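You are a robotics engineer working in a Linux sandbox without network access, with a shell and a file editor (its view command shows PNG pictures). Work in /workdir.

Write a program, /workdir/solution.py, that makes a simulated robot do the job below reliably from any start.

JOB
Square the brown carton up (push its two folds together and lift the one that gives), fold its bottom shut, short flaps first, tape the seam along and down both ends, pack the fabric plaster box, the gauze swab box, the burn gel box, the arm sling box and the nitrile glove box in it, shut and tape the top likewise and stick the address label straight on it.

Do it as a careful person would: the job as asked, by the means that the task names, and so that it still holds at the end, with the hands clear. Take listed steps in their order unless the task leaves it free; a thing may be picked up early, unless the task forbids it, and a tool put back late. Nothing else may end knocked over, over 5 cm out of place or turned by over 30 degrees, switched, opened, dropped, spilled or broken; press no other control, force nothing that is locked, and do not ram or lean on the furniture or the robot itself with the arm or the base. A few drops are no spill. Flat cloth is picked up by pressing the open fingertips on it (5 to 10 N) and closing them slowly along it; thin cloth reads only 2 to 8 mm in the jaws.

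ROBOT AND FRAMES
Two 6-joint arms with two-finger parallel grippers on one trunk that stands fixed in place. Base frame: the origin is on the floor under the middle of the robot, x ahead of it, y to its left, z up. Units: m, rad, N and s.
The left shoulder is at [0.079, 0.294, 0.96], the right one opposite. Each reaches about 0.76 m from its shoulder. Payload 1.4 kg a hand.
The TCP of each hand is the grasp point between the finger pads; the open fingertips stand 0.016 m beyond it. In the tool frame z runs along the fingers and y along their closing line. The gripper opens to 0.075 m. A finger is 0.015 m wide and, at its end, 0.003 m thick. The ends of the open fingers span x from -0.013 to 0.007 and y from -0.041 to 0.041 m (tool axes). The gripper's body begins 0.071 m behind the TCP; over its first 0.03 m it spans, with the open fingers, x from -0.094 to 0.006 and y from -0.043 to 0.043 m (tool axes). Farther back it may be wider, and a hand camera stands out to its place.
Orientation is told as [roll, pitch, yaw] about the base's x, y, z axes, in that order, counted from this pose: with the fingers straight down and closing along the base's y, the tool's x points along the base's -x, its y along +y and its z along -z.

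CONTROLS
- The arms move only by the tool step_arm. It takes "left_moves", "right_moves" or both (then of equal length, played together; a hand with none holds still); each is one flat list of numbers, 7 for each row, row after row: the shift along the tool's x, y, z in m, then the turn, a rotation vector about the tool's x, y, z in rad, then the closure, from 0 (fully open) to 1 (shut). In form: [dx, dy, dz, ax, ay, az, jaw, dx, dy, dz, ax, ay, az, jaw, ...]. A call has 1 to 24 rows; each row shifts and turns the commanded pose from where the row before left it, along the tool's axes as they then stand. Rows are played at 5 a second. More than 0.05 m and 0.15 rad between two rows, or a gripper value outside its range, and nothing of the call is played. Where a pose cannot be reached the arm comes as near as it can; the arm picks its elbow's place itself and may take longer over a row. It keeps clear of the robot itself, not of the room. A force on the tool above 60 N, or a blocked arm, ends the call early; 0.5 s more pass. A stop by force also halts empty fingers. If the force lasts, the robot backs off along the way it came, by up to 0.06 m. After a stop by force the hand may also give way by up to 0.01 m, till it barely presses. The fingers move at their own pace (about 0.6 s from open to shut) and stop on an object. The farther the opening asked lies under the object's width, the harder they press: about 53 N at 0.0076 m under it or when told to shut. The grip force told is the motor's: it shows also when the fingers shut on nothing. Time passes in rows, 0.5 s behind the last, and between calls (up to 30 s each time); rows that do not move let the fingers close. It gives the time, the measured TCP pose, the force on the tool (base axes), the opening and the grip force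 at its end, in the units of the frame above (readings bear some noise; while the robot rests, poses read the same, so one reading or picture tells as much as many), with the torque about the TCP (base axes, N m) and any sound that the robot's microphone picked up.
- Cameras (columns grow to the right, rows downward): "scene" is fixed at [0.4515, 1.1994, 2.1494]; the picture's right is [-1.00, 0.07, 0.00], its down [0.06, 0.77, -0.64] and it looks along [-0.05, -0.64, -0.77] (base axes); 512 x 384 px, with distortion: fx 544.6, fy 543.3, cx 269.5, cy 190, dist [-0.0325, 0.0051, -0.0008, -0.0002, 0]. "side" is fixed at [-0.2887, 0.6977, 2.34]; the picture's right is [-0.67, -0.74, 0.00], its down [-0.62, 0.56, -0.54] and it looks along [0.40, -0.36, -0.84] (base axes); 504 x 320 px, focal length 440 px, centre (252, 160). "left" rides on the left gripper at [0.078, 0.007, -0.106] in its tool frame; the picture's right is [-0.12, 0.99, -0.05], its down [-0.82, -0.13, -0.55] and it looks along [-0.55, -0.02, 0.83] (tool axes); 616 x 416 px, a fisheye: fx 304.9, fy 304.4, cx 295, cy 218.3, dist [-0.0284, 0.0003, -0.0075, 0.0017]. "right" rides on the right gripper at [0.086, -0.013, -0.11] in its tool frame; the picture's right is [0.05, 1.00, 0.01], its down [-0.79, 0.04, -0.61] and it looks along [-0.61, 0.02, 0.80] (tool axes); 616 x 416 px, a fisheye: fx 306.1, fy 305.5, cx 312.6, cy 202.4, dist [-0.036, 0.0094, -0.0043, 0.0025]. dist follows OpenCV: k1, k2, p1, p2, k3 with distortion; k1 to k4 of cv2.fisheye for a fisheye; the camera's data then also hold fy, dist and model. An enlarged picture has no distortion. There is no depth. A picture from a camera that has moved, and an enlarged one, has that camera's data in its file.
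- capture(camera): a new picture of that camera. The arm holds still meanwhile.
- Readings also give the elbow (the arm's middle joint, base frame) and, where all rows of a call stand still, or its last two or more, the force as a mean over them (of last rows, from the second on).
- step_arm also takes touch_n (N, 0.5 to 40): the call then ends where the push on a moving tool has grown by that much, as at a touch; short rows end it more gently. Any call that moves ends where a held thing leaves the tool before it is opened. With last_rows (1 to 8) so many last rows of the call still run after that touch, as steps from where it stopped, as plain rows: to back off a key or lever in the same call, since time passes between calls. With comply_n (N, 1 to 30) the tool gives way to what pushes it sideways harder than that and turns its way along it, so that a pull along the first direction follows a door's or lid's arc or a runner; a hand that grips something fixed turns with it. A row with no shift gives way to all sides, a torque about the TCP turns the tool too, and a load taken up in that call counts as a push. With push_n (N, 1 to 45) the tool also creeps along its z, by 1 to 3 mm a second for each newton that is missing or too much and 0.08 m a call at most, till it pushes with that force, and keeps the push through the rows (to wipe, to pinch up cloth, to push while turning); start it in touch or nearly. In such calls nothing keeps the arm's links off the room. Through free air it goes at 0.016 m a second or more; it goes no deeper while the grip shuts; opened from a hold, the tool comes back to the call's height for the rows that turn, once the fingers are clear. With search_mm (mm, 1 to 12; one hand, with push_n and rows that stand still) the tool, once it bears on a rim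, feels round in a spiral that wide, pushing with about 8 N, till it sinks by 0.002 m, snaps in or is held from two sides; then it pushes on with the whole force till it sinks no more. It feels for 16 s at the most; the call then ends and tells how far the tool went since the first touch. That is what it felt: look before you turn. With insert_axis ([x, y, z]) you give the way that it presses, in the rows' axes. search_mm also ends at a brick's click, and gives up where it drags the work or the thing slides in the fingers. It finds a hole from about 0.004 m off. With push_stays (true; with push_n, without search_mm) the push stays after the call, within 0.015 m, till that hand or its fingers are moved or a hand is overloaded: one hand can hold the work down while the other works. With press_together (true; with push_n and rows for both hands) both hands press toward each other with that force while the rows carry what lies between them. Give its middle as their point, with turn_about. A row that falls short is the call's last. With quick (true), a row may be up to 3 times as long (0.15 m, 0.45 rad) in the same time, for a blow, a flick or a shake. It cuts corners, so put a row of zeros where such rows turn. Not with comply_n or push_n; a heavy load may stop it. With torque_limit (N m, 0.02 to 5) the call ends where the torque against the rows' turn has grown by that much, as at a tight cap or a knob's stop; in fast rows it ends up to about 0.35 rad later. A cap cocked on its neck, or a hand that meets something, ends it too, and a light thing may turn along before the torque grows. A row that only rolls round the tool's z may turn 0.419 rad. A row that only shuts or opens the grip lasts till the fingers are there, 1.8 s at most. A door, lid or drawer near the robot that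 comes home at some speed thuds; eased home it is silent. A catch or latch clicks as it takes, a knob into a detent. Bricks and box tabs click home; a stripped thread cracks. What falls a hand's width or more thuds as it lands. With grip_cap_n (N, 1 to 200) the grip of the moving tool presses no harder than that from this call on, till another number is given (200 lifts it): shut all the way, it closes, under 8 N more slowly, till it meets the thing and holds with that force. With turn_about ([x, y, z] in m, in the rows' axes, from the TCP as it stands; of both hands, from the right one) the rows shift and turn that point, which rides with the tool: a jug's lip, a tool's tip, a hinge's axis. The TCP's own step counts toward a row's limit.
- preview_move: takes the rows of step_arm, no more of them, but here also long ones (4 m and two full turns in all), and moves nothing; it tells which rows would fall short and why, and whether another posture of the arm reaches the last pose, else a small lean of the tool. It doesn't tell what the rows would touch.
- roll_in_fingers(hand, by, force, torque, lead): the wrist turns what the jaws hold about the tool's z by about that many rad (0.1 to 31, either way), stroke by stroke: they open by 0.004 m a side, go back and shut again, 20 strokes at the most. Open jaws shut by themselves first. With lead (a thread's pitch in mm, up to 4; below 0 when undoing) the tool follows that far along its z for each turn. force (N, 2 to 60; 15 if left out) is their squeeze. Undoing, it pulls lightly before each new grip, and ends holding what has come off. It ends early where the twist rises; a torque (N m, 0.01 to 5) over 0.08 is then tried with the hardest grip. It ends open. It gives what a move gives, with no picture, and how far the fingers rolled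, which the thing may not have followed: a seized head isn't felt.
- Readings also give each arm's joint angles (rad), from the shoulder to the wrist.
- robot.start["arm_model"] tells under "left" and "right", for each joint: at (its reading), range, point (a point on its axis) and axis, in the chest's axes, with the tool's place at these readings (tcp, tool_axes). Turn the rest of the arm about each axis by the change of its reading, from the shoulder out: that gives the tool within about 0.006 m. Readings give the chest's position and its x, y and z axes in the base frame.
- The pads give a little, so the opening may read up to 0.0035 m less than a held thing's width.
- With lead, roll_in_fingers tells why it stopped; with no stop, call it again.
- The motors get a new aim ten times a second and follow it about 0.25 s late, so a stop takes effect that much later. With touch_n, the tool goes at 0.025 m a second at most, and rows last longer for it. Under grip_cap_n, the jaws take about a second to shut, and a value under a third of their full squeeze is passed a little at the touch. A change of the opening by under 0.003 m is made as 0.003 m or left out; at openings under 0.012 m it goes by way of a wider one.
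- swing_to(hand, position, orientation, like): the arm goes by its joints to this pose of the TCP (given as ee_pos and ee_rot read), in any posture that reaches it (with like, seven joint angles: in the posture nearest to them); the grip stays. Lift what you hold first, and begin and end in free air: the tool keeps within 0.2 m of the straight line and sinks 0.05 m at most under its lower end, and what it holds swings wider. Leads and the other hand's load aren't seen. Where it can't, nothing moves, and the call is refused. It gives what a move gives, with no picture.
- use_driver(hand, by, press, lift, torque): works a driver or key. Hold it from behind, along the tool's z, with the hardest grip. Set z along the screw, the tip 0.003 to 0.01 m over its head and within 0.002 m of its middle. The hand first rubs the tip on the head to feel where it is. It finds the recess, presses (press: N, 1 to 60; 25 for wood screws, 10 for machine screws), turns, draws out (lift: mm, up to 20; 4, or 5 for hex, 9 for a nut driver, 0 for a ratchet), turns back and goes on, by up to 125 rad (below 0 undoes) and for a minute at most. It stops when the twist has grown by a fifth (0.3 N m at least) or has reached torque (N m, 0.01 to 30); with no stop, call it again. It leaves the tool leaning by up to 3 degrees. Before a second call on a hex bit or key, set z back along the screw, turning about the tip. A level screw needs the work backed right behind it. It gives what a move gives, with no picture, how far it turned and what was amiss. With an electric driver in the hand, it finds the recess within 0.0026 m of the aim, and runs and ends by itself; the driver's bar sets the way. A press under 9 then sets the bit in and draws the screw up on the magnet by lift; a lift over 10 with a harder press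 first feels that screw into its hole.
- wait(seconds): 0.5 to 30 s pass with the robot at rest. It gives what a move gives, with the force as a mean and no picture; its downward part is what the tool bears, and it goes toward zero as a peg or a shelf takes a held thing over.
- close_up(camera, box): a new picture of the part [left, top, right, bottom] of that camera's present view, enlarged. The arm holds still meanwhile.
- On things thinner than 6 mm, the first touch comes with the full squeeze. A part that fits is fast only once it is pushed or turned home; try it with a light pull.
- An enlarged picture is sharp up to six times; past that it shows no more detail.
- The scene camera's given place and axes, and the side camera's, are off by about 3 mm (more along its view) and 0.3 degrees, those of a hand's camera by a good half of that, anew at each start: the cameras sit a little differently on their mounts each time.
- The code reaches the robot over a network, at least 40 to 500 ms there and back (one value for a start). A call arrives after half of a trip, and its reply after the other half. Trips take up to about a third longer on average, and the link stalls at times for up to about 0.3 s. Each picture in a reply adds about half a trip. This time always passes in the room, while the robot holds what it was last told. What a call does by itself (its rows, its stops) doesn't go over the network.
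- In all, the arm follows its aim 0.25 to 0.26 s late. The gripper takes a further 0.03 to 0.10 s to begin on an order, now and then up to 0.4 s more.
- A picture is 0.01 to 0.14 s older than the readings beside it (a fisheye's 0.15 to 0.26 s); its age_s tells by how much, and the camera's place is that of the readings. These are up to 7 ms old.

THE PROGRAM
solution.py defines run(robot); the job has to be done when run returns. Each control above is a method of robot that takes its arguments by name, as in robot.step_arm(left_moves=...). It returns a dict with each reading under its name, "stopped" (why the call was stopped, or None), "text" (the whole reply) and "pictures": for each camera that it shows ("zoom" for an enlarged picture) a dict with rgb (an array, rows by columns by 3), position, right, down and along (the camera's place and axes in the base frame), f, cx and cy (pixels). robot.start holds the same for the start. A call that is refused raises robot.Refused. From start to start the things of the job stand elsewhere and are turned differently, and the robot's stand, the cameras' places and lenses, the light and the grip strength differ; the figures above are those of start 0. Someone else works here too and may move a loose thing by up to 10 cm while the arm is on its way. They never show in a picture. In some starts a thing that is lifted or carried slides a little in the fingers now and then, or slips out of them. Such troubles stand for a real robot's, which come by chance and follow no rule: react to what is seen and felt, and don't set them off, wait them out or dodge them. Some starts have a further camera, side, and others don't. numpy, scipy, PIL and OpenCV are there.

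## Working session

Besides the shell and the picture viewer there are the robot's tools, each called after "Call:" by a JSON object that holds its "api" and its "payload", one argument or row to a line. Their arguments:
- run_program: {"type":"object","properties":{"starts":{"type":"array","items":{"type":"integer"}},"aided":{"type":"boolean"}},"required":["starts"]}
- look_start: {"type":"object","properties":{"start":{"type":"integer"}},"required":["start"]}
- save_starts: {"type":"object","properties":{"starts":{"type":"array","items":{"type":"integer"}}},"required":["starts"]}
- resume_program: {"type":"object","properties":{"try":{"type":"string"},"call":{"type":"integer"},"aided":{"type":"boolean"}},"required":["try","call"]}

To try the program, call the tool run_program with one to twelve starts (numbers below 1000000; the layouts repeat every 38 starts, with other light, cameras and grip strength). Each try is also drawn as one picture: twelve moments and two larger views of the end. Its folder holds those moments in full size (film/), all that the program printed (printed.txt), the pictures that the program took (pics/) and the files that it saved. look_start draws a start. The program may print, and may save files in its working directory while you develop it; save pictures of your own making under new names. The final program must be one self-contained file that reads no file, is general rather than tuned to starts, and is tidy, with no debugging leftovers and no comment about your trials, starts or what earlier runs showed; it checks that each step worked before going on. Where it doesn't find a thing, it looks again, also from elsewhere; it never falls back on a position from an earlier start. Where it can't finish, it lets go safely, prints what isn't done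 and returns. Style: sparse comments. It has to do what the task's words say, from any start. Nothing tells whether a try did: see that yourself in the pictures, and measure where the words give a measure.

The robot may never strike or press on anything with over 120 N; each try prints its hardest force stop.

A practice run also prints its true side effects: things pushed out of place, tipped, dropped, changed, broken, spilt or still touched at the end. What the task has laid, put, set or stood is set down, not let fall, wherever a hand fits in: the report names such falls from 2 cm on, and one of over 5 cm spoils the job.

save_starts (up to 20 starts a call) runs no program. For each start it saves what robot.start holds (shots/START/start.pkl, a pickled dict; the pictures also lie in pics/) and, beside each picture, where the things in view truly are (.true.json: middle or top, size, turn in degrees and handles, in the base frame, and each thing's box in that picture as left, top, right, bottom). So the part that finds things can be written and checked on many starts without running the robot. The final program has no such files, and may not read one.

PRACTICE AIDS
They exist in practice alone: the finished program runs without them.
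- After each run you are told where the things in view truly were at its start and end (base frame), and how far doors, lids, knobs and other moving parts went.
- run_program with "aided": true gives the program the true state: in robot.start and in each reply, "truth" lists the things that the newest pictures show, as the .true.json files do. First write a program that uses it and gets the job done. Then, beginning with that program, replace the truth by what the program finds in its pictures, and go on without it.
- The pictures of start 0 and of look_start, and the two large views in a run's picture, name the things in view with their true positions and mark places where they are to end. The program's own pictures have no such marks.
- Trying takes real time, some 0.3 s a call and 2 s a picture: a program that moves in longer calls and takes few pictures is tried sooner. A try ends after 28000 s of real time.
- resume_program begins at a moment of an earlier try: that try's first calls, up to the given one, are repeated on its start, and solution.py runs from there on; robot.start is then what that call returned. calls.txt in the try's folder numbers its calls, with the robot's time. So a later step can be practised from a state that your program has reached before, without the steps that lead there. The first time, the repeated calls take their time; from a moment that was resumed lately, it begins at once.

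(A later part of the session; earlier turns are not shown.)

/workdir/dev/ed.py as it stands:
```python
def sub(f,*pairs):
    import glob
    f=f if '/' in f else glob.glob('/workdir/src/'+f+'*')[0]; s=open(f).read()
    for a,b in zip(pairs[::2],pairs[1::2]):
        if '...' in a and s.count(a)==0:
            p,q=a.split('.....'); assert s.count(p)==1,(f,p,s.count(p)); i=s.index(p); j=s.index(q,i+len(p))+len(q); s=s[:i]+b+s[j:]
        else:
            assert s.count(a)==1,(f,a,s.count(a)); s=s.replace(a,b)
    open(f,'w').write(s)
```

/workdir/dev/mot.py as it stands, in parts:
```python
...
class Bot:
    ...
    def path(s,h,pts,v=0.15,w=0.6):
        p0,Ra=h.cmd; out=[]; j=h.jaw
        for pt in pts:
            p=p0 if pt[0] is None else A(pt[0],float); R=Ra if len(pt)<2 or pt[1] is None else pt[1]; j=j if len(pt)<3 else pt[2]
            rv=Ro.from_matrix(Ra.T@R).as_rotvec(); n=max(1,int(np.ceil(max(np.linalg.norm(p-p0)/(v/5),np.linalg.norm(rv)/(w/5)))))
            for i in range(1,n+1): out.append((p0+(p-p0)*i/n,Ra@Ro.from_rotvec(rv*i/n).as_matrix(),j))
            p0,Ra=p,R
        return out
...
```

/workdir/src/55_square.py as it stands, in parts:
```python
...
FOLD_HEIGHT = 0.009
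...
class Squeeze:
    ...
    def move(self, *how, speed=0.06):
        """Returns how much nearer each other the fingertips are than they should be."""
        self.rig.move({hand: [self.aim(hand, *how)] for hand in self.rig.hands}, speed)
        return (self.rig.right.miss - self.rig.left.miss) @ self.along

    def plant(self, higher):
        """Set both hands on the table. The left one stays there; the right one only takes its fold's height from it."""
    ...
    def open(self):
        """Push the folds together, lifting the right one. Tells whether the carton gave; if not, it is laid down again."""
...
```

```bash
cd /workdir; cut -c1-170 runs/130_start136/log.txt
```

```text
layout 40,-17,20 40,-14,45 41,-16,10 43,-17,35 44,-57,45
== 2 square the carton call 112 t=135 real 0 cpu 0
123 SEE carton confirm:179<__init__:52 scle 49/98 d -1,0,0/0 sh=2 fb=3 lb=-4 rb=2 ERR -7,-1,1/1 sh2 
124 SQ plant l gap 7.8 h 3.8 ac -0 F 0.3,0.2 | r gap 7.5 h 2.5 ac -1 F 0.1,0.6 | table 6.0 13.3
125 SQ plant l gap 11.1 h 3.8 ac -5 F -1.3,3.5 | r gap -0.3 h 2.5 ac -9 F 0.2,3.4 | table -3.0 -3.0
126 SQ meet l gap 10.8 h 4.5 ac -5 F -2.8,5.3 | r gap -1.4 h 7.9 ac -11 F 0.0,0.3 | dist 9.4
127 SQ meet l gap 10.8 h 4.4 ac -5 F -2.8,5.3 | r gap -1.1 h 8.5 ac -11 F 0.0,0.2 | dist 9.7
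128 SQ meet l gap 10.8 h 4.4 ac -5 F -2.8,5.3 | r gap -3.0 h 9.4 ac -11 F 0.3,1.3 | dist 7.8
129 SQ meet l gap 10.8 h 4.4 ac -5 F -2.8,5.3 | r gap -5.6 h 8.5 ac -11 F 0.5,1.8 | dist 5.2
130 SQ meet l gap 10.8 h 4.4 ac -5 F -2.8,5.3 | r gap -8.4 h 8.9 ac -11 F 0.2,0.1 | dist 2.4
131 SQ meet l gap 10.8 h 4.4 ac -5 F -2.8,5.3 | r gap -11.3 h 9.1 ac -11 F 0.3,0.6 | dist -0.5
132 SQ meet l gap 10.8 h 4.4 ac -5 F -2.8,5.3 | r gap -14.8 h 9.0 ac -11 F 0.2,0.3 | dist -4.0
133 SQ meet l gap 10.8 h 4.4 ac -5 F -2.8,5.3 | r gap -16.9 h 8.4 ac -10 F 0.2,-0.1 | dist -6.2
134 SQ meet l gap 10.8 h 4.4 ac -5 F -2.8,5.3 | r gap -16.9 h 8.7 ac -10 F 0.9,1.0 | dist -6.1
135 SQ open l gap 15.3 h 1.6 ac -3 F -13.8,-0.6 | r gap -11.4 h 4.4 ac -16 F 14.6,0.4 | dist 4.1
136 SQ open l gap 9.8 h 2.9 ac 0 F -14.6,-5.0 | r gap -15.4 h 86.9 ac -11 F 15.7,5.2 | dist 4.0
137 SQ open l gap -0.3 h 11.3 ac 6 F -14.3,-8.0 | r gap -30.6 h 97.8 ac -12 F 17.0,6.9 | dist -19.7
138 SQ open l gap -29.5 h 12.1 ac -2 F -3.4,-1.7 | r gap -57.5 h 139.5 ac -10 F 3.3,3.0 | dist -59.6
139 SQ open l gap -59.2 h 11.4 ac -2 F -1.7,-2.3 | r gap -88.3 h 156.6 ac -14 F 2.2,2.2 | dist -104.1
140 SQ open l gap -69.0 h 12.4 ac -2 F -0.3,-2.4 | r gap -141.4 h 148.4 ac -15 F 1.6,1.6 | dist -160.0
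153 SEE carton push_folds:135<square:153 scsi 46/90 d 3,-7,-1/-3 sh=91 fb=3 lb=-2 rb=2 ERR -5,-1,0/0 sh92 
== 3 make room call 153 t=212 real 65 cpu 5
```

```bash
cd /workdir && cat > /tmp/e.py <<'EOF'
import sys; sys.path.insert(0,'/workdir/dev')
from ed import sub
sub('55', '''FOLD_HEIGHT = 0.009
''','''FOLD_HEIGHTS = cycle((0.009, 0.0078, 0.0102, 0.0066))
''','def plant(self, higher):','def plant(self):','(FOLD_HEIGHT + higher - 2','(next(FOLD_HEIGHTS) - 2',
'for push in (14, 17, 20) if','for push in (11, 14, 17, 20) if',
'self.move(n, push, 2 * (n == 0), 0.003 * (n > 0))','self.move(n, push, 0, 0.003)',
'def push_folds(rig, bench, higher, seconds):','def push_folds(rig, bench, seconds):','squeeze.plant(higher)','squeeze.plant()',
'''    for higher in (0, 0.0017, -0.0015, 0.0008, -0.0025, 0.003):''','''    for _ in range(6):''','push_folds(rig, bench, higher, 12','push_folds(rig, bench, 12')
sub('00','from itertools import product','from itertools import cycle, product')
EOF
python3 /tmp/e.py; grep -n "FOLD_HEIGHTS\|def plant\|def meet" src/55_square.py; dev/sol 'upto=3'
```

```text
7:FOLD_HEIGHTS = cycle((0.009, 0.0078, 0.0102, 0.0066))
65:    def plant(self):
75:            self.beside[right] += (next(FOLD_HEIGHTS) - 2 * TIP_THICKNESS * self.axes[right][0][2, 1]) * Z - right.miss
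77:    def meet(self):
import ok
```

Call:
{"api": "run_program", "payload": {
  "starts": [135,129,137,138,139,140,141,142,143],
  "aided": true
}}

```text
start 135: the program ran to its end; ended at 292 s after 181 calls; force stops 0; side effects: none; picture: runs/131_start135/film.png
truly, at the start (base frame, m): brown carton middle [0.421, -0.008, 0.737], turned -103.0 degrees; fabric plaster box middle [0.419, 0.31, 0.748], turned -104.0 degrees; brown carton inside top [0.377, 0.002, 0.814], turned -103.0 degrees; gauze swab box middle [0.188, -0.46, 0.753], turned -7.0 degrees; burn gel box middle [0.431, -0.57, 0.75], turned -36.0 degrees; arm sling box middle [0.365, 0.18, 0.75], turned 29.0 degrees; nitrile glove box middle [0.643, 0.294, 0.751], turned 163.0 degrees; address label middle [0.503, 0.191, 0.81], turned -103.0 degrees; red tape gun middle [0.35, -0.349, 0.764], turned -55.0 degrees; brown carton right wall middle [0.379, -0.189, 0.739], turned to 2.0 degrees (shut 90.0, open 0.0); brown carton right top flap middle [0.462, -0.207, 0.739], turned to -0.0 degrees (shut 90.0, open 0.0); brown carton back wall middle [0.387, -0.154, 0.746], turned to 178.0 degrees (shut 90.0, open 0.0); brown carton back top flap middle [0.474, -0.174, 0.746], turned to 0.0 degrees (shut 90.0, open 0.0); label feeder middle [0.538, 0.184, 0.773], turned -103.0 degrees; brown carton back bottom flap middle [0.301, -0.135, 0.746], turned to 0.1 degrees (shut 90.0, open 0.0)
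truly, at the end (base frame, m): brown carton middle [0.394, -0.111, 0.737], turned -104.0 degrees; fabric plaster box middle [0.419, 0.31, 0.748], turned -104.0 degrees; brown carton inside top [0.351, -0.1, 0.814], turned -104.0 degrees; gauze swab box middle [0.327, -0.624, 0.753], turned 16.0 degrees; burn gel box middle [0.431, -0.57, 0.75], turned -36.0 degrees; arm sling box middle [0.357, 0.201, 0.75], turned 42.0 degrees; nitrile glove box middle [0.643, 0.294, 0.751], turned 163.0 degrees; address label middle [0.541, 0.229, 0.81], turned -136.0 degrees; red tape gun middle [0.304, -0.477, 0.764], turned 30.0 degrees; brown carton right bottom flap middle [0.285, -0.195, 0.814], turned to -0.0 degrees (shut 90.0, open 0.0); brown carton right wall middle [0.367, -0.216, 0.814], turned to 92.6 degrees (shut 90.0, open 0.0); brown carton right top flap middle [0.449, -0.237, 0.814], turned to -0.0 degrees (shut 90.0, open 0.0); brown carton back bottom flap middle [0.31, -0.082, 0.89], turned to 0.1 degrees (shut 90.0, open 0.0)
truly, parts that move: brown carton right wall turns from 90 (shut) to 0 (open) degrees: 2 at the start, 2 to 135 on the way, 92.6 at the end; brown carton right top flap turns from 90 (shut) to 0 (open) degrees: -0 at the start, -0 to -0 on the way, -0 at the end; brown carton back wall turns from 90 (shut) to 0 (open) degrees: 178 at the start, 45 to 178 on the way, 87.4 at the end; brown carton back top flap turns from 90 (shut) to 0 (open) degrees: 0 at the start, 0 to 0 on the way, -0 at the end; brown carton back bottom flap turns from 90 (shut) to 0 (open) degrees: 0.1 at the start, 0.1 to 0.1 on the way, 0.1 at the end; brown carton left bottom flap turns from 90 (shut) to 0 (open) degrees: 0 at the start, 0 to 0 on the way, -0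 at the end; brown carton left wall turns from 90 (shut) to 0 (open) degrees: 2 at the start, 2 to 119.6 on the way, 92.6 at the end; brown carton front bottom flap turns from 90 (shut) to 0 (open) degrees: 0 at the start, 0 to 1 on the way, 1 at the end
DONE 181 calls 620 s 381 MB

start 129: the program ran to its end; ended at 304 s after 190 calls; force stops 0; side effects: none; picture: runs/131_start129/film.png
truly, at the start (base frame, m): brown carton middle [0.487, 0.217, 0.735], turned -79.0 degrees; fabric plaster box middle [0.535, -0.282, 0.746], turned -38.0 degrees; brown carton inside top [0.443, 0.208, 0.812], turned -79.0 degrees; gauze swab box middle [0.394, 0.459, 0.751], turned 94.0 degrees; burn gel box middle [0.396, 0.539, 0.747], turned 23.0 degrees; arm sling box middle [0.32, 0.409, 0.747], turned 100.0 degrees; nitrile glove box middle [0.632, -0.329, 0.748], turned -104.0 degrees; address label middle [0.566, 0.481, 0.808], turned -79.0 degrees; brown carton back bottom flap middle [0.427, 0.053, 0.744], turned to 0.0 degrees (shut 90.0, open 0.0); brown carton left bottom flap middle [0.397, 0.236, 0.742], turned to 0.0 degrees (shut 90.0, open 0.0); brown carton front bottom flap middle [0.4, 0.2, 0.735], turned to 0.0 degrees (shut 90.0, open 0.0); brown carton left wall middle [0.48, 0.251, 0.742], turned to 2.0 degrees (shut 90.0, open 0.0); brown carton back wall middle [0.514, 0.069, 0.744], turned to 178.0 degrees (shut 90.0, open 0.0); brown carton left top flap middle [0.564, 0.267, 0.742], turned to 0.0 degrees (shut 90.0, open 0.0); brown carton front top flap middle [0.574, 0.233, 0.735], turned to 0.0 degrees (shut 90.0, open 0.0); label feeder middle [0.6, 0.487, 0.771], turned -79.0 degrees
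truly, at the end (base frame, m): brown carton middle [0.499, 0.152, 0.735], turned -81.0 degrees; fabric plaster box middle [0.59, -0.254, 0.746], turned 60.0 degrees; brown carton inside top [0.455, 0.145, 0.812], turned -81.0 degrees; gauze swab box middle [0.394, 0.459, 0.751], turned 94.0 degrees; burn gel box middle [0.396, 0.539, 0.747], turned 23.0 degrees; arm sling box middle [0.32, 0.409, 0.747], turned 100.0 degrees; nitrile glove box middle [0.599, -0.356, 0.748], turned -104.0 degrees; address label middle [0.566, 0.481, 0.808], turned -79.0 degrees; brown carton left bottom flap middle [0.397, 0.252, 0.812], turned to -0.0 degrees (shut 90.0, open 0.0); red tape gun middle [0.449, -0.279, 0.762], turned -60.0 degrees; brown carton left wall middle [0.48, 0.266, 0.812], turned to 92.4 degrees (shut 90.0, open 0.0); brown carton back bottom flap middle [0.41, 0.144, 0.889], turned to 0.0 degrees (shut 90.0, open 0.0)
truly, parts that move: brown carton back bottom flap turns from 90 (shut) to 0 (open) degrees: 0 at the start, 0 to 0 on the way, 0 at the end; brown carton left bottom flap turns from 90 (shut) to 0 (open) degrees: 0 at the start, 0 to 0 on the way, -0 at the end; brown carton front bottom flap turns from 90 (shut) to 0 (open) degrees: 0 at the start, 0 to 0 on the way, 0 at the end; brown carton left wall turns from 90 (shut) to 0 (open) degrees: 2 at the start, 2 to 135 on the way, 92.4 at the end; brown carton back wall turns from 90 (shut) to 0 (open) degrees: 178 at the start, 45 to 178 on the way, 87.6 at the end; brown carton left top flap turns from 90 (shut) to 0 (open) degrees: 0 at the start, 0 to 0 on the way, -0 at the end; brown carton front top flap turns from 90 (shut) to 0 (open) degrees: 0 at the start, 0 to 0 on the way, 0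 at the end; brown carton back top flap turns from 90 (shut) to 0 (open) degrees: 0 at the start, 0 to 0 on the way, 0 at the end
trouble: the fabric plaster box has slipped out of the fingers
  95 take:51<relay:120<put_aside:145<passes:89<make_room:112<persist:29
DONE 190 calls 557 s 353 MB

start 137: the program ran to its end; ended at 249 s after 151 calls; force stops 0; side effects: none; picture: runs/131_start137/film.png
truly, at the start (base frame, m): brown carton middle [0.382, 0.077, 0.739], turned -76.0 degrees; fabric plaster box middle [0.336, 0.285, 0.75], turned -122.0 degrees; brown carton inside top [0.338, 0.066, 0.815], turned -76.0 degrees; gauze swab box middle [0.668, -0.348, 0.755], turned 32.0 degrees; burn gel box middle [0.296, 0.414, 0.752], turned -166.0 degrees; arm sling box middle [0.399, 0.373, 0.752], turned -89.0 degrees; nitrile glove box middle [0.437, -0.415, 0.753], turned -80.0 degrees; address label middle [0.498, 0.399, 0.812], turned -96.0 degrees; brown carton right bottom flap middle [0.345, -0.123, 0.741], turned to -0.0 degrees (shut 90.0, open 0.0); red tape gun middle [0.53, -0.232, 0.766], turned 11.0 degrees; label feeder middle [0.533, 0.395, 0.774], turned -96.0 degrees; brown carton back bottom flap middle [0.332, -0.09, 0.748], turned to 0.0 degrees (shut 90.0, open 0.0); brown carton right wall middle [0.427, -0.102, 0.741], turned to 2.0 degrees (shut 90.0, open 0.0); brown carton back wall middle [0.419, -0.068, 0.748], turned to 178.0 degrees (shut 90.0, open 0.0)
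truly, at the end (base frame, m): brown carton middle [0.4, 0.012, 0.739], turned -78.0 degrees; fabric plaster box middle [0.336, 0.285, 0.75], turned -122.0 degrees; brown carton inside top [0.357, 0.002, 0.815], turned -78.0 degrees; gauze swab box middle [0.668, -0.348, 0.755], turned 32.0 degrees; burn gel box middle [0.296, 0.414, 0.752], turned -166.0 degrees; arm sling box middle [0.399, 0.373, 0.752], turned -89.0 degrees; nitrile glove box middle [0.602, -0.475, 0.753], turned 1.0 degrees; address label middle [0.498, 0.399, 0.812], turned -96.0 degrees; red tape gun middle [0.453, -0.426, 0.766], turned 46.0 degrees; label feeder middle [0.533, 0.395, 0.774], turned -96.0 degrees
truly, parts that move: brown carton right bottom flap turns from 90 (shut) to 0 (open) degrees: -0 at the start, -0 to -0 on the way, 0 at the end; brown carton back bottom flap turns from 90 (shut) to 0 (open) degrees: 0 at the start, 0 to 0 on the way, 0 at the end; brown carton right wall turns from 90 (shut) to 0 (open) degrees: 2 at the start, 2 to 135 on the way, 92.4 at the end; brown carton back wall turns from 90 (shut) to 0 (open) degrees: 178 at the start, 45 to 178 on the way, 87.6 at the end; brown carton left wall turns from 90 (shut) to 0 (open) degrees: 2 at the start, 2 to 135 on the way, 92.4 at the end; brown carton left top flap turns from 90 (shut) to 0 (open) degrees: 0 at the start, 0 to 0 on the way, -0 at the end; brown carton left bottom flap turns from 90 (shut) to 0 (open) degrees: 0 at the start, 0 to 0 on the way, 0 at the end; brown carton front top flap turns from 90 (shut) to 0 (open) degrees: 0 at the start, 0 to 0 on the way, 0 at the end
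DONE 151 calls 517 s 360 MB

start 138: the program ran to its end; ended at 609 s after 366 calls; force stops 0; side effects: none; picture: runs/131_start138/film.png
truly, at the start (base frame, m): brown carton middle [0.518, 0.137, 0.744], turned -90.0 degrees; fabric plaster box middle [0.389, 0.297, 0.754], turned 136.0 degrees; brown carton inside top [0.474, 0.137, 0.82], turned -90.0 degrees; gauze swab box middle [0.524, 0.291, 0.759], turned -32.0 degrees; burn gel box middle [0.471, -0.36, 0.756], turned 71.0 degrees; arm sling box middle [0.625, -0.336, 0.756], turned -51.0 degrees; nitrile glove box middle [0.403, 0.435, 0.757], turned 43.0 degrees; address label middle [0.628, 0.336, 0.817], turned -75.0 degrees; brown carton left bottom flap middle [0.433, 0.172, 0.75], turned to 0.0 degrees (shut 90.0, open 0.0); brown carton front bottom flap middle [0.429, 0.137, 0.744], turned to 0.0 degrees (shut 90.0, open 0.0); brown carton left wall middle [0.518, 0.172, 0.75], turned to 2.0 degrees (shut 90.0, open 0.0); brown carton back bottom flap middle [0.43, -0.013, 0.753], turned to 0.0 degrees (shut 90.0, open 0.0); brown carton left top flap middle [0.603, 0.173, 0.75], turned to 0.0 degrees (shut 90.0, open 0.0); red tape gun middle [0.572, -0.217, 0.771], turned 3.0 degrees; brown carton front top flap middle [0.607, 0.138, 0.744], turned to 0.0 degrees (shut 90.0, open 0.0); brown carton right bottom flap middle [0.434, -0.048, 0.746], turned to -0.0 degrees (shut 90.0, open 0.0)
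truly, at the end (base frame, m): brown carton middle [0.548, 0.085, 0.744], turned -88.0 degrees; fabric plaster box middle [0.523, 0.45, 0.754], turned -164.0 degrees; brown carton inside top [0.503, 0.083, 0.82], turned -88.0 degrees; gauze swab box middle [0.627, 0.477, 0.759], turned 14.0 degrees; burn gel box middle [0.596, -0.451, 0.756], turned -60.0 degrees; arm sling box middle [0.625, -0.336, 0.756], turned -51.0 degrees; nitrile glove box middle [0.403, 0.435, 0.757], turned 43.0 degrees; address label middle [0.628, 0.336, 0.817], turned -75.0 degrees; red tape gun middle [0.449, -0.377, 0.771], turned -75.0 degrees
truly, parts that move: brown carton left bottom flap turns from 90 (shut) to 0 (open) degrees: 0 at the start, 0 to 0 on the way, 0 at the end; brown carton front bottom flap turns from 90 (shut) to 0 (open) degrees: 0 at the start, 0 to 1 on the way, 0.1 at the end; brown carton left wall turns from 90 (shut) to 0 (open) degrees: 2 at the start, 2 to 135 on the way, 92.6 at the end; brown carton back bottom flap turns from 90 (shut) to 0 (open) degrees: 0 at the start, 0 to 0 on the way, 0 at the end; brown carton left top flap turns from 90 (shut) to 0 (open) degrees: 0 at the start, 0 to 3.8 on the way, 1.4 at the end; brown carton front top flap turns from 90 (shut) to 0 (open) degrees: 0 at the start, 0 to 0.1 on the way, 0.1 at the end; brown carton right bottom flap turns from 90 (shut) to 0 (open) degrees: -0 at the start, -0.1 to 2.4 on the way, 1.4 at the end; brown carton back wall turns from 90 (shut) to 0 (open) degrees: 178 at the start, 45 to 178 on the way, 87.4 at the end
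trouble: the carton is no longer where it was
  352 confirm:181<__init__:52<push_folds:127<square:153<square_up:121<persis
DONE 366 calls 897 s 350 MB

start 139: the program ran to its end; ended at 283 s after 187 calls; force stops 0; side effects: none; picture: runs/131_start139/film.png
truly, at the start (base frame, m): brown carton middle [0.427, 0.103, 0.739], turned -83.0 degrees; fabric plaster box middle [0.303, 0.231, 0.75], turned -151.0 degrees; brown carton inside top [0.382, 0.098, 0.816], turned -83.0 degrees; gauze swab box middle [0.392, 0.371, 0.756], turned -161.0 degrees; burn gel box middle [0.655, -0.318, 0.752], turned -142.0 degrees; arm sling box middle [0.257, 0.327, 0.752], turned -75.0 degrees; nitrile glove box middle [0.562, -0.409, 0.753], turned 4.0 degrees; address label middle [0.516, 0.403, 0.812], turned -56.0 degrees; label feeder middle [0.545, 0.423, 0.775], turned -56.0 degrees; red tape gun middle [0.517, -0.217, 0.766], turned 12.0 degrees; brown carton right bottom flap middle [0.364, -0.09, 0.742], turned to -0.0 degrees (shut 90.0, open 0.0); brown carton back bottom flap middle [0.356, -0.056, 0.748], turned to 0.0 degrees (shut 90.0, open 0.0); brown carton right wall middle [0.448, -0.081, 0.742], turned to 2.0 degrees (shut 90.0, open 0.0)
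truly, at the end (base frame, m): brown carton middle [0.434, 0.035, 0.739], turned -83.0 degrees; fabric plaster box middle [0.297, 0.45, 0.75], turned 105.0 degrees; brown carton inside top [0.39, 0.029, 0.816], turned -83.0 degrees; gauze swab box middle [0.392, 0.371, 0.756], turned -161.0 degrees; burn gel box middle [0.655, -0.318, 0.752], turned -142.0 degrees; arm sling box middle [0.257, 0.327, 0.752], turned -75.0 degrees; nitrile glove box middle [0.577, -0.481, 0.753], turned 0.0 degrees; address label middle [0.516, 0.403, 0.812], turned -56.0 degrees; red tape gun middle [0.4, -0.429, 0.766], turned 46.0 degrees; brown carton left bottom flap middle [0.335, 0.138, 0.816], turned to -0.0 degrees (shut 90.0, open 0.0); label feeder middle [0.545, 0.423, 0.775], turned -56.0 degrees
truly, parts that move: brown carton right bottom flap turns from 90 (shut) to 0 (open) degrees: -0 at the start, -0 to -0 on the way, -0 at the end; brown carton back bottom flap turns from 90 (shut) to 0 (open) degrees: 0 at the start, 0 to 0 on the way, 0 at the end; brown carton right wall turns from 90 (shut) to 0 (open) degrees: 2 at the start, 2 to 2 on the way, 2 at the end; brown carton left bottom flap turns from 90 (shut) to 0 (open) degrees: 0 at the start, 0 to 0 on the way, -0 at the end; brown carton left wall turns from 90 (shut) to 0 (open) degrees: 2 at the start, 2 to 135 on the way, 92.4 at the end; brown carton front bottom flap turns from 90 (shut) to 0 (open) degrees: 0 at the start, 0 to 0 on the way, 0 at the end; brown carton left top flap turns from 90 (shut) to 0 (open) degrees: 0 at the start, 0 to 0 on the way, -0 at the end; brown carton front top flap turns from 90 (shut) to 0 (open) degrees: 0 at the start, 0 to 0.1 on the way, 0.1 at the end
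DONE 187 calls 578 s 361 MB

start 140: the program ran to its end; ended at 454 s after 267 calls; force stops 0; side effects: none; picture: runs/131_start140/film.png
truly, at the start (base frame, m): brown carton middle [0.501, 0.252, 0.735], turned -82.0 degrees; fabric plaster box middle [0.548, -0.244, 0.744], turned -94.0 degrees; brown carton inside top [0.457, 0.245, 0.811], turned -82.0 degrees; gauze swab box middle [0.281, 0.517, 0.75], turned 73.0 degrees; burn gel box middle [0.292, 0.386, 0.746], turned -72.0 degrees; arm sling box middle [0.759, -0.255, 0.746], turned -61.0 degrees; nitrile glove box middle [0.384, 0.437, 0.747], turned -130.0 degrees; address label middle [0.552, 0.501, 0.807], turned -81.0 degrees; brown carton left bottom flap middle [0.412, 0.275, 0.741], turned to 0.0 degrees (shut 90.0, open 0.0); brown carton back bottom flap middle [0.433, 0.091, 0.743], turned to 0.0 degrees (shut 90.0, open 0.0); brown carton front bottom flap middle [0.413, 0.24, 0.735], turned to 0.0 degrees (shut 90.0, open 0.0); brown carton left wall middle [0.496, 0.287, 0.741], turned to 2.0 degrees (shut 90.0, open 0.0); brown carton back wall middle [0.521, 0.103, 0.743], turned to 178.0 degrees (shut 90.0, open 0.0); brown carton left top flap middle [0.58, 0.298, 0.741], turned to 0.0 degrees (shut 90.0, open 0.0); red tape gun middle [0.573, -0.06, 0.761], turned -42.0 degrees; label feeder middle [0.587, 0.506, 0.77], turned -81.0 degrees
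truly, at the end (base frame, m): brown carton middle [0.504, 0.186, 0.734], turned -82.0 degrees; fabric plaster box middle [0.579, 0.648, 0.744], turned 16.0 degrees; gauze swab box middle [0.281, 0.517, 0.75], turned 73.0 degrees; burn gel box middle [0.423, 0.598, 0.746], turned -46.0 degrees; arm sling box middle [0.68, -0.289, 0.746], turned -35.0 degrees; nitrile glove box middle [0.382, 0.438, 0.747], turned -128.0 degrees; address label middle [0.552, 0.501, 0.807], turned -81.0 degrees; brown carton left bottom flap middle [0.404, 0.289, 0.811], turned to 0.0 degrees (shut 90.0, open 0.0); brown carton back bottom flap middle [0.415, 0.181, 0.887], turned to 0.0 degrees (shut 90.0, open 0.0); brown carton left wall middle [0.488, 0.3, 0.811], turned to 92.4 degrees (shut 90.0, open 0.0); brown carton back wall middle [0.503, 0.193, 0.887], turned to 87.6 degrees (shut 90.0, open 0.0)
truly, parts that move: brown carton left bottom flap turns from 90 (shut) to 0 (open) degrees: 0 at the start, 0 to 0 on the way, 0 at the end; brown carton back bottom flap turns from 90 (shut) to 0 (open) degrees: 0 at the start, 0 to 0 on the way, 0 at the end; brown carton front bottom flap turns from 90 (shut) to 0 (open) degrees: 0 at the start, 0 to 0.2 on the way, 0.2 at the end; brown carton left wall turns from 90 (shut) to 0 (open) degrees: 2 at the start, 2 to 135 on the way, 92.4 at the end; brown carton back wall turns from 90 (shut) to 0 (open) degrees: 178 at the start, 45 to 178 on the way, 87.6 at the end; brown carton left top flap turns from 90 (shut) to 0 (open) degrees: 0 at the start, 0 to 0 on the way, 0 at the end; brown carton back top flap turns from 90 (shut) to 0 (open) degrees: 0 at the start, 0 to 0 on the way, 0 at the end; brown carton front top flap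 turns from 90 (shut) to 0 (open) degrees: 0 at the start, 0 to 0 on the way, 0 at the end
DONE 267 calls 728 s 360 MB

start 141: the program ran to its end; ended at 416 s after 270 calls; force stops 0; side effects: none; picture: runs/131_start141/film.png
truly, at the start (base frame, m): brown carton middle [0.306, 0.167, 0.735], turned -62.0 degrees; fabric plaster box middle [0.248, 0.396, 0.745], turned 108.0 degrees; brown carton inside top [0.267, 0.145, 0.812], turned -62.0 degrees; gauze swab box middle [0.392, -0.362, 0.75], turned -14.0 degrees; burn gel box middle [0.222, 0.497, 0.747], turned -13.0 degrees; arm sling box middle [0.363, 0.45, 0.747], turned 52.0 degrees; nitrile glove box middle [0.647, -0.288, 0.748], turned -31.0 degrees; address label middle [0.488, 0.469, 0.808], turned -61.0 degrees; brown carton back bottom flap middle [0.297, -0.008, 0.743], turned to 0.1 degrees (shut 90.0, open 0.0); brown carton back wall middle [0.376, 0.034, 0.743], turned to 178.0 degrees (shut 90.0, open 0.0); brown carton front bottom flap middle [0.227, 0.125, 0.735], turned to 0.0 degrees (shut 90.0, open 0.0); brown carton left bottom flap middle [0.214, 0.158, 0.741], turned to 0.0 degrees (shut 90.0, open 0.0); brown carton back top flap middle [0.454, 0.076, 0.743], turned to 0.0 degrees (shut 90.0, open 0.0); brown carton left wall middle [0.289, 0.198, 0.742], turned to 2.0 degrees (shut 90.0, open 0.0); red tape gun middle [0.468, -0.15, 0.762], turned -26.0 degrees; brown carton front top flap middle [0.384, 0.208, 0.735], turned to 0.0 degrees (shut 90.0, open 0.0)
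truly, at the end (base frame, m): brown carton middle [0.419, 0.052, 0.734], turned -75.0 degrees; fabric plaster box middle [0.248, 0.396, 0.745], turned 108.0 degrees; gauze swab box middle [0.445, -0.426, 0.75], turned 30.0 degrees; burn gel box middle [0.222, 0.497, 0.747], turned -13.0 degrees; arm sling box middle [0.363, 0.45, 0.747], turned 52.0 degrees; nitrile glove box middle [0.577, -0.403, 0.748], turned 0.0 degrees; address label middle [0.488, 0.469, 0.808], turned -61.0 degrees; red tape gun middle [0.322, -0.33, 0.762], turned -59.0 degrees; label feeder middle [0.519, 0.486, 0.77], turned -61.0 degrees; brown carton left bottom flap middle [0.307, 0.141, 0.811], turned to 0.0 degrees (shut 90.0, open 0.0); brown carton left wall middle [0.389, 0.163, 0.811], turned to 92.4 degrees (shut 90.0, open 0.0)
truly, parts that move: brown carton back bottom flap turns from 90 (shut) to 0 (open) degrees: 0.1 at the start, 0.1 to 0.5 on the way, 0.5 at the end; brown carton back wall turns from 90 (shut) to 0 (open) degrees: 178 at the start, 45 to 178 on the way, 87.6 at the end; brown carton front bottom flap turns from 90 (shut) to 0 (open) degrees: 0 at the start, 0 to 0.2 on the way, 0.2 at the end; brown carton left bottom flap turns from 90 (shut) to 0 (open) degrees: 0 at the start, 0 to 0 on the way, 0 at the end; brown carton back top flap turns from 90 (shut) to 0 (open) degrees: 0 at the start, -0.2 to 0 on the way, -0.2 at the end; brown carton left wall turns from 90 (shut) to 0 (open) degrees: 2 at the start, 2 to 135 on the way, 92.4 at the end; brown carton front top flap turns from 90 (shut) to 0 (open) degrees: 0 at the start, 0 to 1 on the way, 1 at the end; brown carton left top flap turns from 90 (shut) to 0 (open) degrees: 0 at the start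, -0.1 to 0 on the way, -0.1 at the end
trouble: a finger slipped off a fold
  199 open:95<push_folds:130<square:153<square_up:121<persist:29
DONE 270 calls 734 s 384 MB

start 142: the program ran to its end; ended at 275 s after 193 calls; force stops 0; side effects: none; picture: runs/131_start142/film.png
truly, at the start (base frame, m): brown carton middle [0.436, -0.022, 0.746], turned -102.0 degrees; fabric plaster box middle [0.361, 0.235, 0.757], turned 24.0 degrees; brown carton inside top [0.392, -0.013, 0.823], turned -102.0 degrees; gauze swab box middle [0.469, 0.2, 0.763], turned -37.0 degrees; burn gel box middle [0.441, -0.578, 0.759], turned 6.0 degrees; arm sling box middle [0.514, 0.274, 0.759], turned -77.0 degrees; nitrile glove box middle [0.218, -0.527, 0.76], turned -171.0 degrees; address label middle [0.611, 0.191, 0.82], turned -102.0 degrees; red tape gun middle [0.396, -0.362, 0.774], turned -20.0 degrees; brown carton right bottom flap middle [0.314, -0.185, 0.749], turned to -0.0 degrees (shut 90.0, open 0.0); brown carton right wall middle [0.397, -0.203, 0.749], turned to 2.0 degrees (shut 90.0, open 0.0); brown carton back bottom flap middle [0.317, -0.15, 0.756], turned to 0.0 degrees (shut 90.0, open 0.0); brown carton back wall middle [0.404, -0.168, 0.756], turned to 178.0 degrees (shut 90.0, open 0.0); brown carton back top flap middle [0.491, -0.187, 0.756], turned to 0.0 degrees (shut 90.0, open 0.0)
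truly, at the end (base frame, m): brown carton middle [0.416, -0.091, 0.746], turned -103.0 degrees; fabric plaster box middle [0.361, 0.235, 0.757], turned 24.0 degrees; brown carton inside top [0.372, -0.081, 0.823], turned -103.0 degrees; gauze swab box middle [0.397, 0.327, 0.763], turned 0.0 degrees; burn gel box middle [0.474, -0.618, 0.759], turned 59.0 degrees; arm sling box middle [0.514, 0.274, 0.759], turned -77.0 degrees; nitrile glove box middle [0.218, -0.527, 0.76], turned -171.0 degrees; address label middle [0.611, 0.191, 0.82], turned -102.0 degrees; red tape gun middle [0.373, -0.496, 0.774], turned 45.0 degrees; brown carton right bottom flap middle [0.309, -0.178, 0.823], turned to -0.0 degrees (shut 90.0, open 0.0); brown carton right wall middle [0.392, -0.197, 0.823], turned to 92.5 degrees (shut 90.0, open 0.0)
truly, parts that move: brown carton right bottom flap turns from 90 (shut) to 0 (open) degrees: -0 at the start, -0 to -0 on the way, -0 at the end; brown carton right wall turns from 90 (shut) to 0 (open) degrees: 2 at the start, 2 to 135 on the way, 92.5 at the end; brown carton back bottom flap turns from 90 (shut) to 0 (open) degrees: 0 at the start, 0 to 0 on the way, -0 at the end; brown carton back wall turns from 90 (shut) to 0 (open) degrees: 178 at the start, 45 to 178 on the way, 87.5 at the end; brown carton back top flap turns from 90 (shut) to 0 (open) degrees: 0 at the start, -0.1 to 0 on the way, -0.1 at the end; brown carton front bottom flap turns from 90 (shut) to 0 (open) degrees: 0 at the start, 0 to 0.2 on the way, 0.2 at the end; brown carton left bottom flap turns from 90 (shut) to 0 (open) degrees: 0 at the start, 0 to 0 on the way, -0 at the end; brown carton left wall turns from 90 (shut) to 0 (open) degrees: 2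 at the start, 2 to 135 on the way, 92.5 at the end
DONE 193 calls 559 s 344 MB

start 143: the program ran to its end; ended at 604 s after 479 calls; force stops 0; side effects: rc swabs broken; picture: runs/131_start143/film.png
truly, at the start (base frame, m): brown carton middle [0.449, 0.21, 0.734], turned -76.0 degrees; fabric plaster box middle [0.286, 0.416, 0.745], turned -41.0 degrees; brown carton inside top [0.406, 0.199, 0.81], turned -76.0 degrees; gauze swab box middle [0.723, -0.242, 0.751], turned 139.0 degrees; burn gel box middle [0.344, 0.506, 0.747], turned -7.0 degrees; arm sling box middle [0.463, -0.291, 0.747], turned -99.0 degrees; nitrile glove box middle [0.435, 0.386, 0.748], turned -13.0 degrees; address label middle [0.513, 0.478, 0.807], turned -76.0 degrees; brown carton back bottom flap middle [0.399, 0.043, 0.743], turned to 0.0 degrees (shut 90.0, open 0.0); brown carton front bottom flap middle [0.363, 0.188, 0.734], turned to 0.0 degrees (shut 90.0, open 0.0); brown carton back wall middle [0.485, 0.064, 0.743], turned to 178.0 degrees (shut 90.0, open 0.0); brown carton left bottom flap middle [0.358, 0.223, 0.74], turned to 0.0 degrees (shut 90.0, open 0.0); brown carton left wall middle [0.441, 0.244, 0.74], turned to 2.0 degrees (shut 90.0, open 0.0); brown carton back top flap middle [0.571, 0.086, 0.743], turned to 0.0 degrees (shut 90.0, open 0.0); red tape gun middle [0.554, -0.133, 0.761], turned 18.0 degrees; brown carton front top flap middle [0.535, 0.231, 0.734], turned to 0.0 degrees (shut 90.0, open 0.0)
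truly, at the end (base frame, m): brown carton middle [0.449, 0.21, 0.734], turned -76.0 degrees; fabric plaster box middle [0.286, 0.416, 0.745], turned -41.0 degrees; brown carton inside top [0.406, 0.199, 0.81], turned -76.0 degrees; gauze swab box middle [0.668, -0.206, 0.767], turned 64.0 degrees; burn gel box middle [0.344, 0.506, 0.747], turned -7.0 degrees; arm sling box middle [0.625, -0.35, 0.747], turned 136.0 degrees; nitrile glove box middle [0.423, 0.549, 0.748], turned -60.0 degrees; address label middle [0.513, 0.478, 0.807], turned -76.0 degrees; brown carton left bottom flap middle [0.358, 0.223, 0.74], turned to 0.0 degrees (shut 90.0, open 0.0); label feeder middle [0.547, 0.486, 0.769], turned -76.0 degrees
truly, parts that move: brown carton back bottom flap turns from 90 (shut) to 0 (open) degrees: 0 at the start, 0 to 0 on the way, 0 at the end; brown carton front bottom flap turns from 90 (shut) to 0 (open) degrees: 0 at the start, 0 to 0 on the way, 0 at the end; brown carton back wall turns from 90 (shut) to 0 (open) degrees: 178 at the start, 178 to 178 on the way, 178 at the end; brown carton left bottom flap turns from 90 (shut) to 0 (open) degrees: 0 at the start, 0 to 0 on the way, 0 at the end; brown carton left wall turns from 90 (shut) to 0 (open) degrees: 2 at the start, 2 to 2 on the way, 2 at the end; brown carton back top flap turns from 90 (shut) to 0 (open) degrees: 0 at the start, 0 to 0 on the way, 0 at the end; brown carton front top flap turns from 90 (shut) to 0 (open) degrees: 0 at the start, 0 to 0 on the way, 0 at the end; brown carton left top flap turns from 90 (shut) to 0 (open) degrees: 0 at the start, 0 to 0 on the way, 0 at the end
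trouble: the gauze swab box is not to be found
  200 seek:172<shove:94<draw_nearer:104<free_up:132<put_aside:143<passes:89<
trouble: the gauze swab box is no longer where it was
  249 confirm:181<shove:90<draw_nearer:104<free_up:132<put_aside:143<passes:
trouble: the gauze swab box is no longer where it was
  296 confirm:181<shove:90<draw_nearer:104<free_up:132<put_aside:143<passes:
trouble: the gauze swab box is not to be found
  369 seek:172<shove:94<draw_nearer:104<free_up:132<put_aside:143<passes:89<
trouble: the gauze swab box is not to be found
  424 seek:172<find:175<confirm:179<shove:90<draw_nearer:104<free_up:132<put
trouble: the gauze swab box is not to be found
  473 seek:172<find:175<confirm:179<shove:90<draw_nearer:104<free_up:132<put
FAILED make room 479 the gauze swab box is not to be found seek:172<find:175<confirm:179<shove:90<draw_nearer:104<free_up:132<put_aside:143<passes:89<make_room:112<persist:29
```

```bash
cd /workdir && cat > dev/sq.py <<'EOF'
import sys,glob,re
for f in sorted(glob.glob('/workdir/runs/%s/log.txt'%sys.argv[1])):
    L=[l for l in open(f) if ' SQ ' in l]; att=[]
    for i,l in enumerate(L):
        if 'plant' in l and (i==0 or 'plant' not in L[i-1]): att.append([])
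        att[-1].append(l)
    for a in att:
        num=lambda l:[float(x) for x in re.findall(r'-?\d+\.?\d*',l)]
        p=num(a[1]); m=[num(l) for l in a if 'meet' in l]; o=[num(l) for l in a if 'open' in l]
        print(f.split('/')[3][4:],int(p[0]),'tab',p[-2:],'n',len(m),'hl',m[-1][2],'hr',[x[7] for x in m[-4:]],'d',m[-1][-1],'| open',' '.join('%.0f:%.0f'%(x[9],x[-1]) for x in o[:5]),'h0',o[0][2],o[0][7],'ac',o[0][3],o[0][8])
EOF
python3 dev/sq.py '131*'; grep -v " SQ " runs/131_start143/log.txt | cut -c1-170 | head -50
```

```text
start129 165 tab [-3.6, -4.8] n 7 hl 4.3 hr [10.8, 12.4, 10.6, 9.6] d 3.0 | open 7:-2 8:-22 2:-54 2:-92 1:-149 h0 3.7 11.6 ac -11.0 -5.0
start135 150 tab [-3.9, -3.1] n 11 hl 4.8 hr [8.3, 10.8, 9.3, 7.2] d -10.3 | open 11:-2 13:-1 16:1 18:3 20:-14 h0 6.5 7.4 ac -5.0 -27.0
start137 128 tab [-1.8, -3.0] n 6 hl 3.9 hr [9.1, 9.7, 9.8, 8.4] d 4.8 | open 9:-1 11:-17 3:-53 2:-90 1:-148 h0 3.3 8.7 ac -4.0 -18.0
start138 188 tab [-2.8, -3.7] n 11 hl 4.4 hr [8.9, 8.4, 8.0, 7.8] d -7.9 | open 9:-2 12:-2 12:-15 1:-61 1:-105 h0 2.7 5.5 ac -4.0 -10.0
start138 243 tab [-3.3, 141.7] n 14 hl 4.1 hr [0.4, 0.1, 0.3, -1.1] d -17.5 | open -2:-36 0:-55 2:-104 h0 5.1 -5.3 ac -8.0 -9.0
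start138 291 tab [-3.0, 145.7] n 14 hl 3.7 hr [0.3, -0.2, 0.6, 0.9] d -19.6 | open 3:-39 0:-101 h0 7.0 0.7 ac -6.0 -6.0
start139 158 tab [-2.9, -3.2] n 12 hl 4.4 hr [8.4, 9.2, 9.6, 9.2] d -5.8 | open 9:0 9:-20 3:-58 2:-98 1:-152 h0 1.2 8.6 ac -9.0 -15.0
start140 205 tab [-1.3, -2.4] n 7 hl 4.1 hr [11.5, 12.9, 11.7, 9.5] d 3.8 | open 9:1 12:-0 14:1 6:-2 10:-1 h0 0.6 11.1 ac -8.0 -4.0
start140 242 tab [-0.8, -2.4] n 7 hl 4.3 hr [10.0, 9.4, 9.0, 8.1] d 3.1 | open 9:0 10:-20 2:-50 2:-97 1:-149 h0 0.8 10.5 ac -10.0 -7.0
start141 182 tab [-0.2, -3.1] n 12 hl 4.1 hr [8.8, 8.6, 8.6, 8.3] d -6.0 | open 10:1 13:1 16:3 18:1 3:-123 h0 4.4 7.1 ac -8.0 -17.0
start141 243 tab [-0.5, 119.5] n 11 hl 4.7 hr [2.4, 2.8, 2.8, 2.8] d -4.5 | open 3:-15 1:-71 1:-117 h0 11.1 13.6 ac -11.0 8.0
start142 163 tab [-4.2, -2.9] n 10 hl 5.1 hr [8.2, 8.8, 8.6, 8.0] d -6.7 | open 11:-1 14:-1 16:0 15:-19 2:-65 h0 2.5 11.0 ac -8.0 -11.0
73 SEE gauze s confirm:179<shove:90 scri 66/44 d -1,-2,-1/-1 ERR [-6 -2 -4]/0 tilt0
81 SEE gauze s seek:169<shove:94 scsi 70/65 d 0,0,-1/0 ERR [-6  1 -3]/0 tilt0
88 SEE gauze s confirm:179<shove:90 scsi 72/49 d 0,-1,-1/0 ERR [-5  0 -3]/0 tilt0
96 SEE gauze s seek:169<shove:94 scsi 68/64 d 0,0,-1/0 ERR [-6  1 -3]/0 tilt0
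101 SEE gauze s confirm:179<shove:90 scsi 72/51 d 0,-1,0/0 ERR [-5  1 -3]/0 tilt0
109 SEE gauze s seek:169<shove:94 scsi 68/63 d 0,0,-1/0 ERR [-6  1 -3]/0 tilt0
layout 43,10,40 44,10,70 49,-5,40 49,-5,55 44,-30,-60
== 0 make room call 109 t=142 real 398 cpu 73
114 SEE nitrile confirm:179<take:44 scle 64/68 d 3,-1,0/1 ERR [-2  0 -1]/0 tilt0
123 GENTLE est 47.4 got 47.5 4.8N tries 2
128 SEE nitrile see_held:193<lay:73 sile 62/69 d 2,-2,2/0 ERR [-5  1  1]/0 tilt1
142 SEE arm sli confirm:179<take:44 scri 78/81 d 1,-1,0/0 ERR [-5  0 -1]/0 tilt0
147 GENTLE est 50.9 got 51.5 3.7N tries 1
153 SEE arm sli see_held:193<lay:73 scri 64/79 d 0,1,1/-1 ERR [-5  2 -3]/-1 tilt1
172 SEE gauze s confirm:179<shove:90 scsi 70/53 d 0,-1,0/0 ERR [-6  1 -3]/0 tilt0
200 TROUBLE the gauze swab box is not to be found seek:172<shove:94<draw_nearer:104<free_up:132<put_aside:143<passes:89<make_room:112<persist:29
208 SEE carton review:201 scsi 43/99 d 0,2,0/0 sh=1 ft=3
219 MISS gauze s confirm:179<shove:90 scri 23/39 d -1,-7,0/2 ERR [-35 -36 -19]/-27 tilt90
225 MISS gauze s seek:169<find:175 scri 39/65 d -2,0,0/0 ERR [  3  -4 -17]/-39 tilt90
249 SEE gauze s seek:169<find:175 risc 43/69 d 2,1,0/0 ERR [  2   1 -17]/-44 tilt90
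249 TROUBLE the gauze swab box is no longer where it was confirm:181<shove:90<draw_nearer:104<free_up:132<put_aside:143<passes:89<make_room:112<persist:29
257 SEE carton review:201 scsi 43/99 d 0,-1,0/0 sh=1 ft=3
270 MISS gauze s confirm:179<shove:90 risc 33/30 d 0,-2,0/2 ERR [  2  -1 -17]/7 tilt90
276 MISS gauze s seek:169<find:175 scsi 21/29 d -8,-2,0/1 ERR [-326  162  -17]/19 tilt90
286 MISS gauze s seek:169<find:175 scri 39/47 d 0,2,0/-1 ERR [12 -2 -9]/17 tilt90
296 SEE gauze s seek:169<find:175 risc 44/46 d -1,1,0/1 ERR [ -2   5 -17]/-16 tilt90
296 TROUBLE the gauze swab box is no longer where it was confirm:181<shove:90<draw_nearer:104<free_up:132<put_aside:143<passes:89<make_room:112<persist:29
304 SEE carton review:201 scsi 43/99 d 0,0,0/0 sh=1 ft=3
318 MISS gauze s confirm:179<shove:90 scrisi 36/21 d -8,2,0/-3 ERR [-12   6 -18]/-39 tilt90
325 MISS gauze s seek:169<find:175 scrisi 38/21 d -1,2,0/-1 ERR [ -4  14 -18]/-37 tilt90
335 SEE gauze s seek:169<find:175 risc 45/45 d 0,1,0/0 ERR [ -2   6 -17]/-34 tilt90
337 SOUND crack
369 MISS gauze s seek:169<shove:94 sisc 36/70 d 0,1,0/0 ERR [-174  664  -45]/36 tilt88
369 TROUBLE the gauze swab box is not to be found seek:172<shove:94<draw_nearer:104<free_up:132<put_aside:143<passes:89<make_room:112<persist:29
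381 SEE carton review:201 scsi 43/99 d 0,0,0/0 sh=1 ft=3
394 MISS gauze s confirm:179<shove:90 scri 24/37 d -1,-2,0/-3 ERR [-12 -30 -16]/43 tilt90
399 MISS gauze s seek:169<find:175 sc 10/0 d -2,6,0/0 ERR [-39 670 -16]/44 tilt90
416 MISS gauze s seek:169<find:175 ri 38/56 d 2,-5,0/-3 ERR [ 86 169 -17]/41 tilt90
424 TROUBLE the gauze swab box is not to be found seek:172<find:175<confirm:179<shove:90<draw_nearer:104<free_up:132<put_aside:143<passes:89<make_room:112<persist:29
432 SEE carton review:201 scsi 44/99 d 0,0,0/0 sh=1 ft=3
445 MISS gauze s confirm:179<shove:90 scri 23/36 d -1,-5,0/-2 ERR [-12 -33 -16]/44 tilt90
450 MISS gauze s seek:169<find:175 sc 6/0 d 0,1,0/0 ERR [-37 665 -16]/42 tilt90
466 MISS gauze s seek:169<find:175 ri 34/58 d 2,-4,0/-2 ERR [ 84 169 -17]/43 tilt90
473 TROUBLE the gauze swab box is not to be found seek:172<find:175<confirm:179<shove:90<draw_nearer:104<free_up:132<put_aside:143<passes:89<make_room:112<persist:29
FAILED the gauze swab box is not to be found seek:172<find:175<confirm:179<shove:90<draw_nearer:104<free_up:132<put_aside:143<passes:89<make_room:112<persist:29 
```

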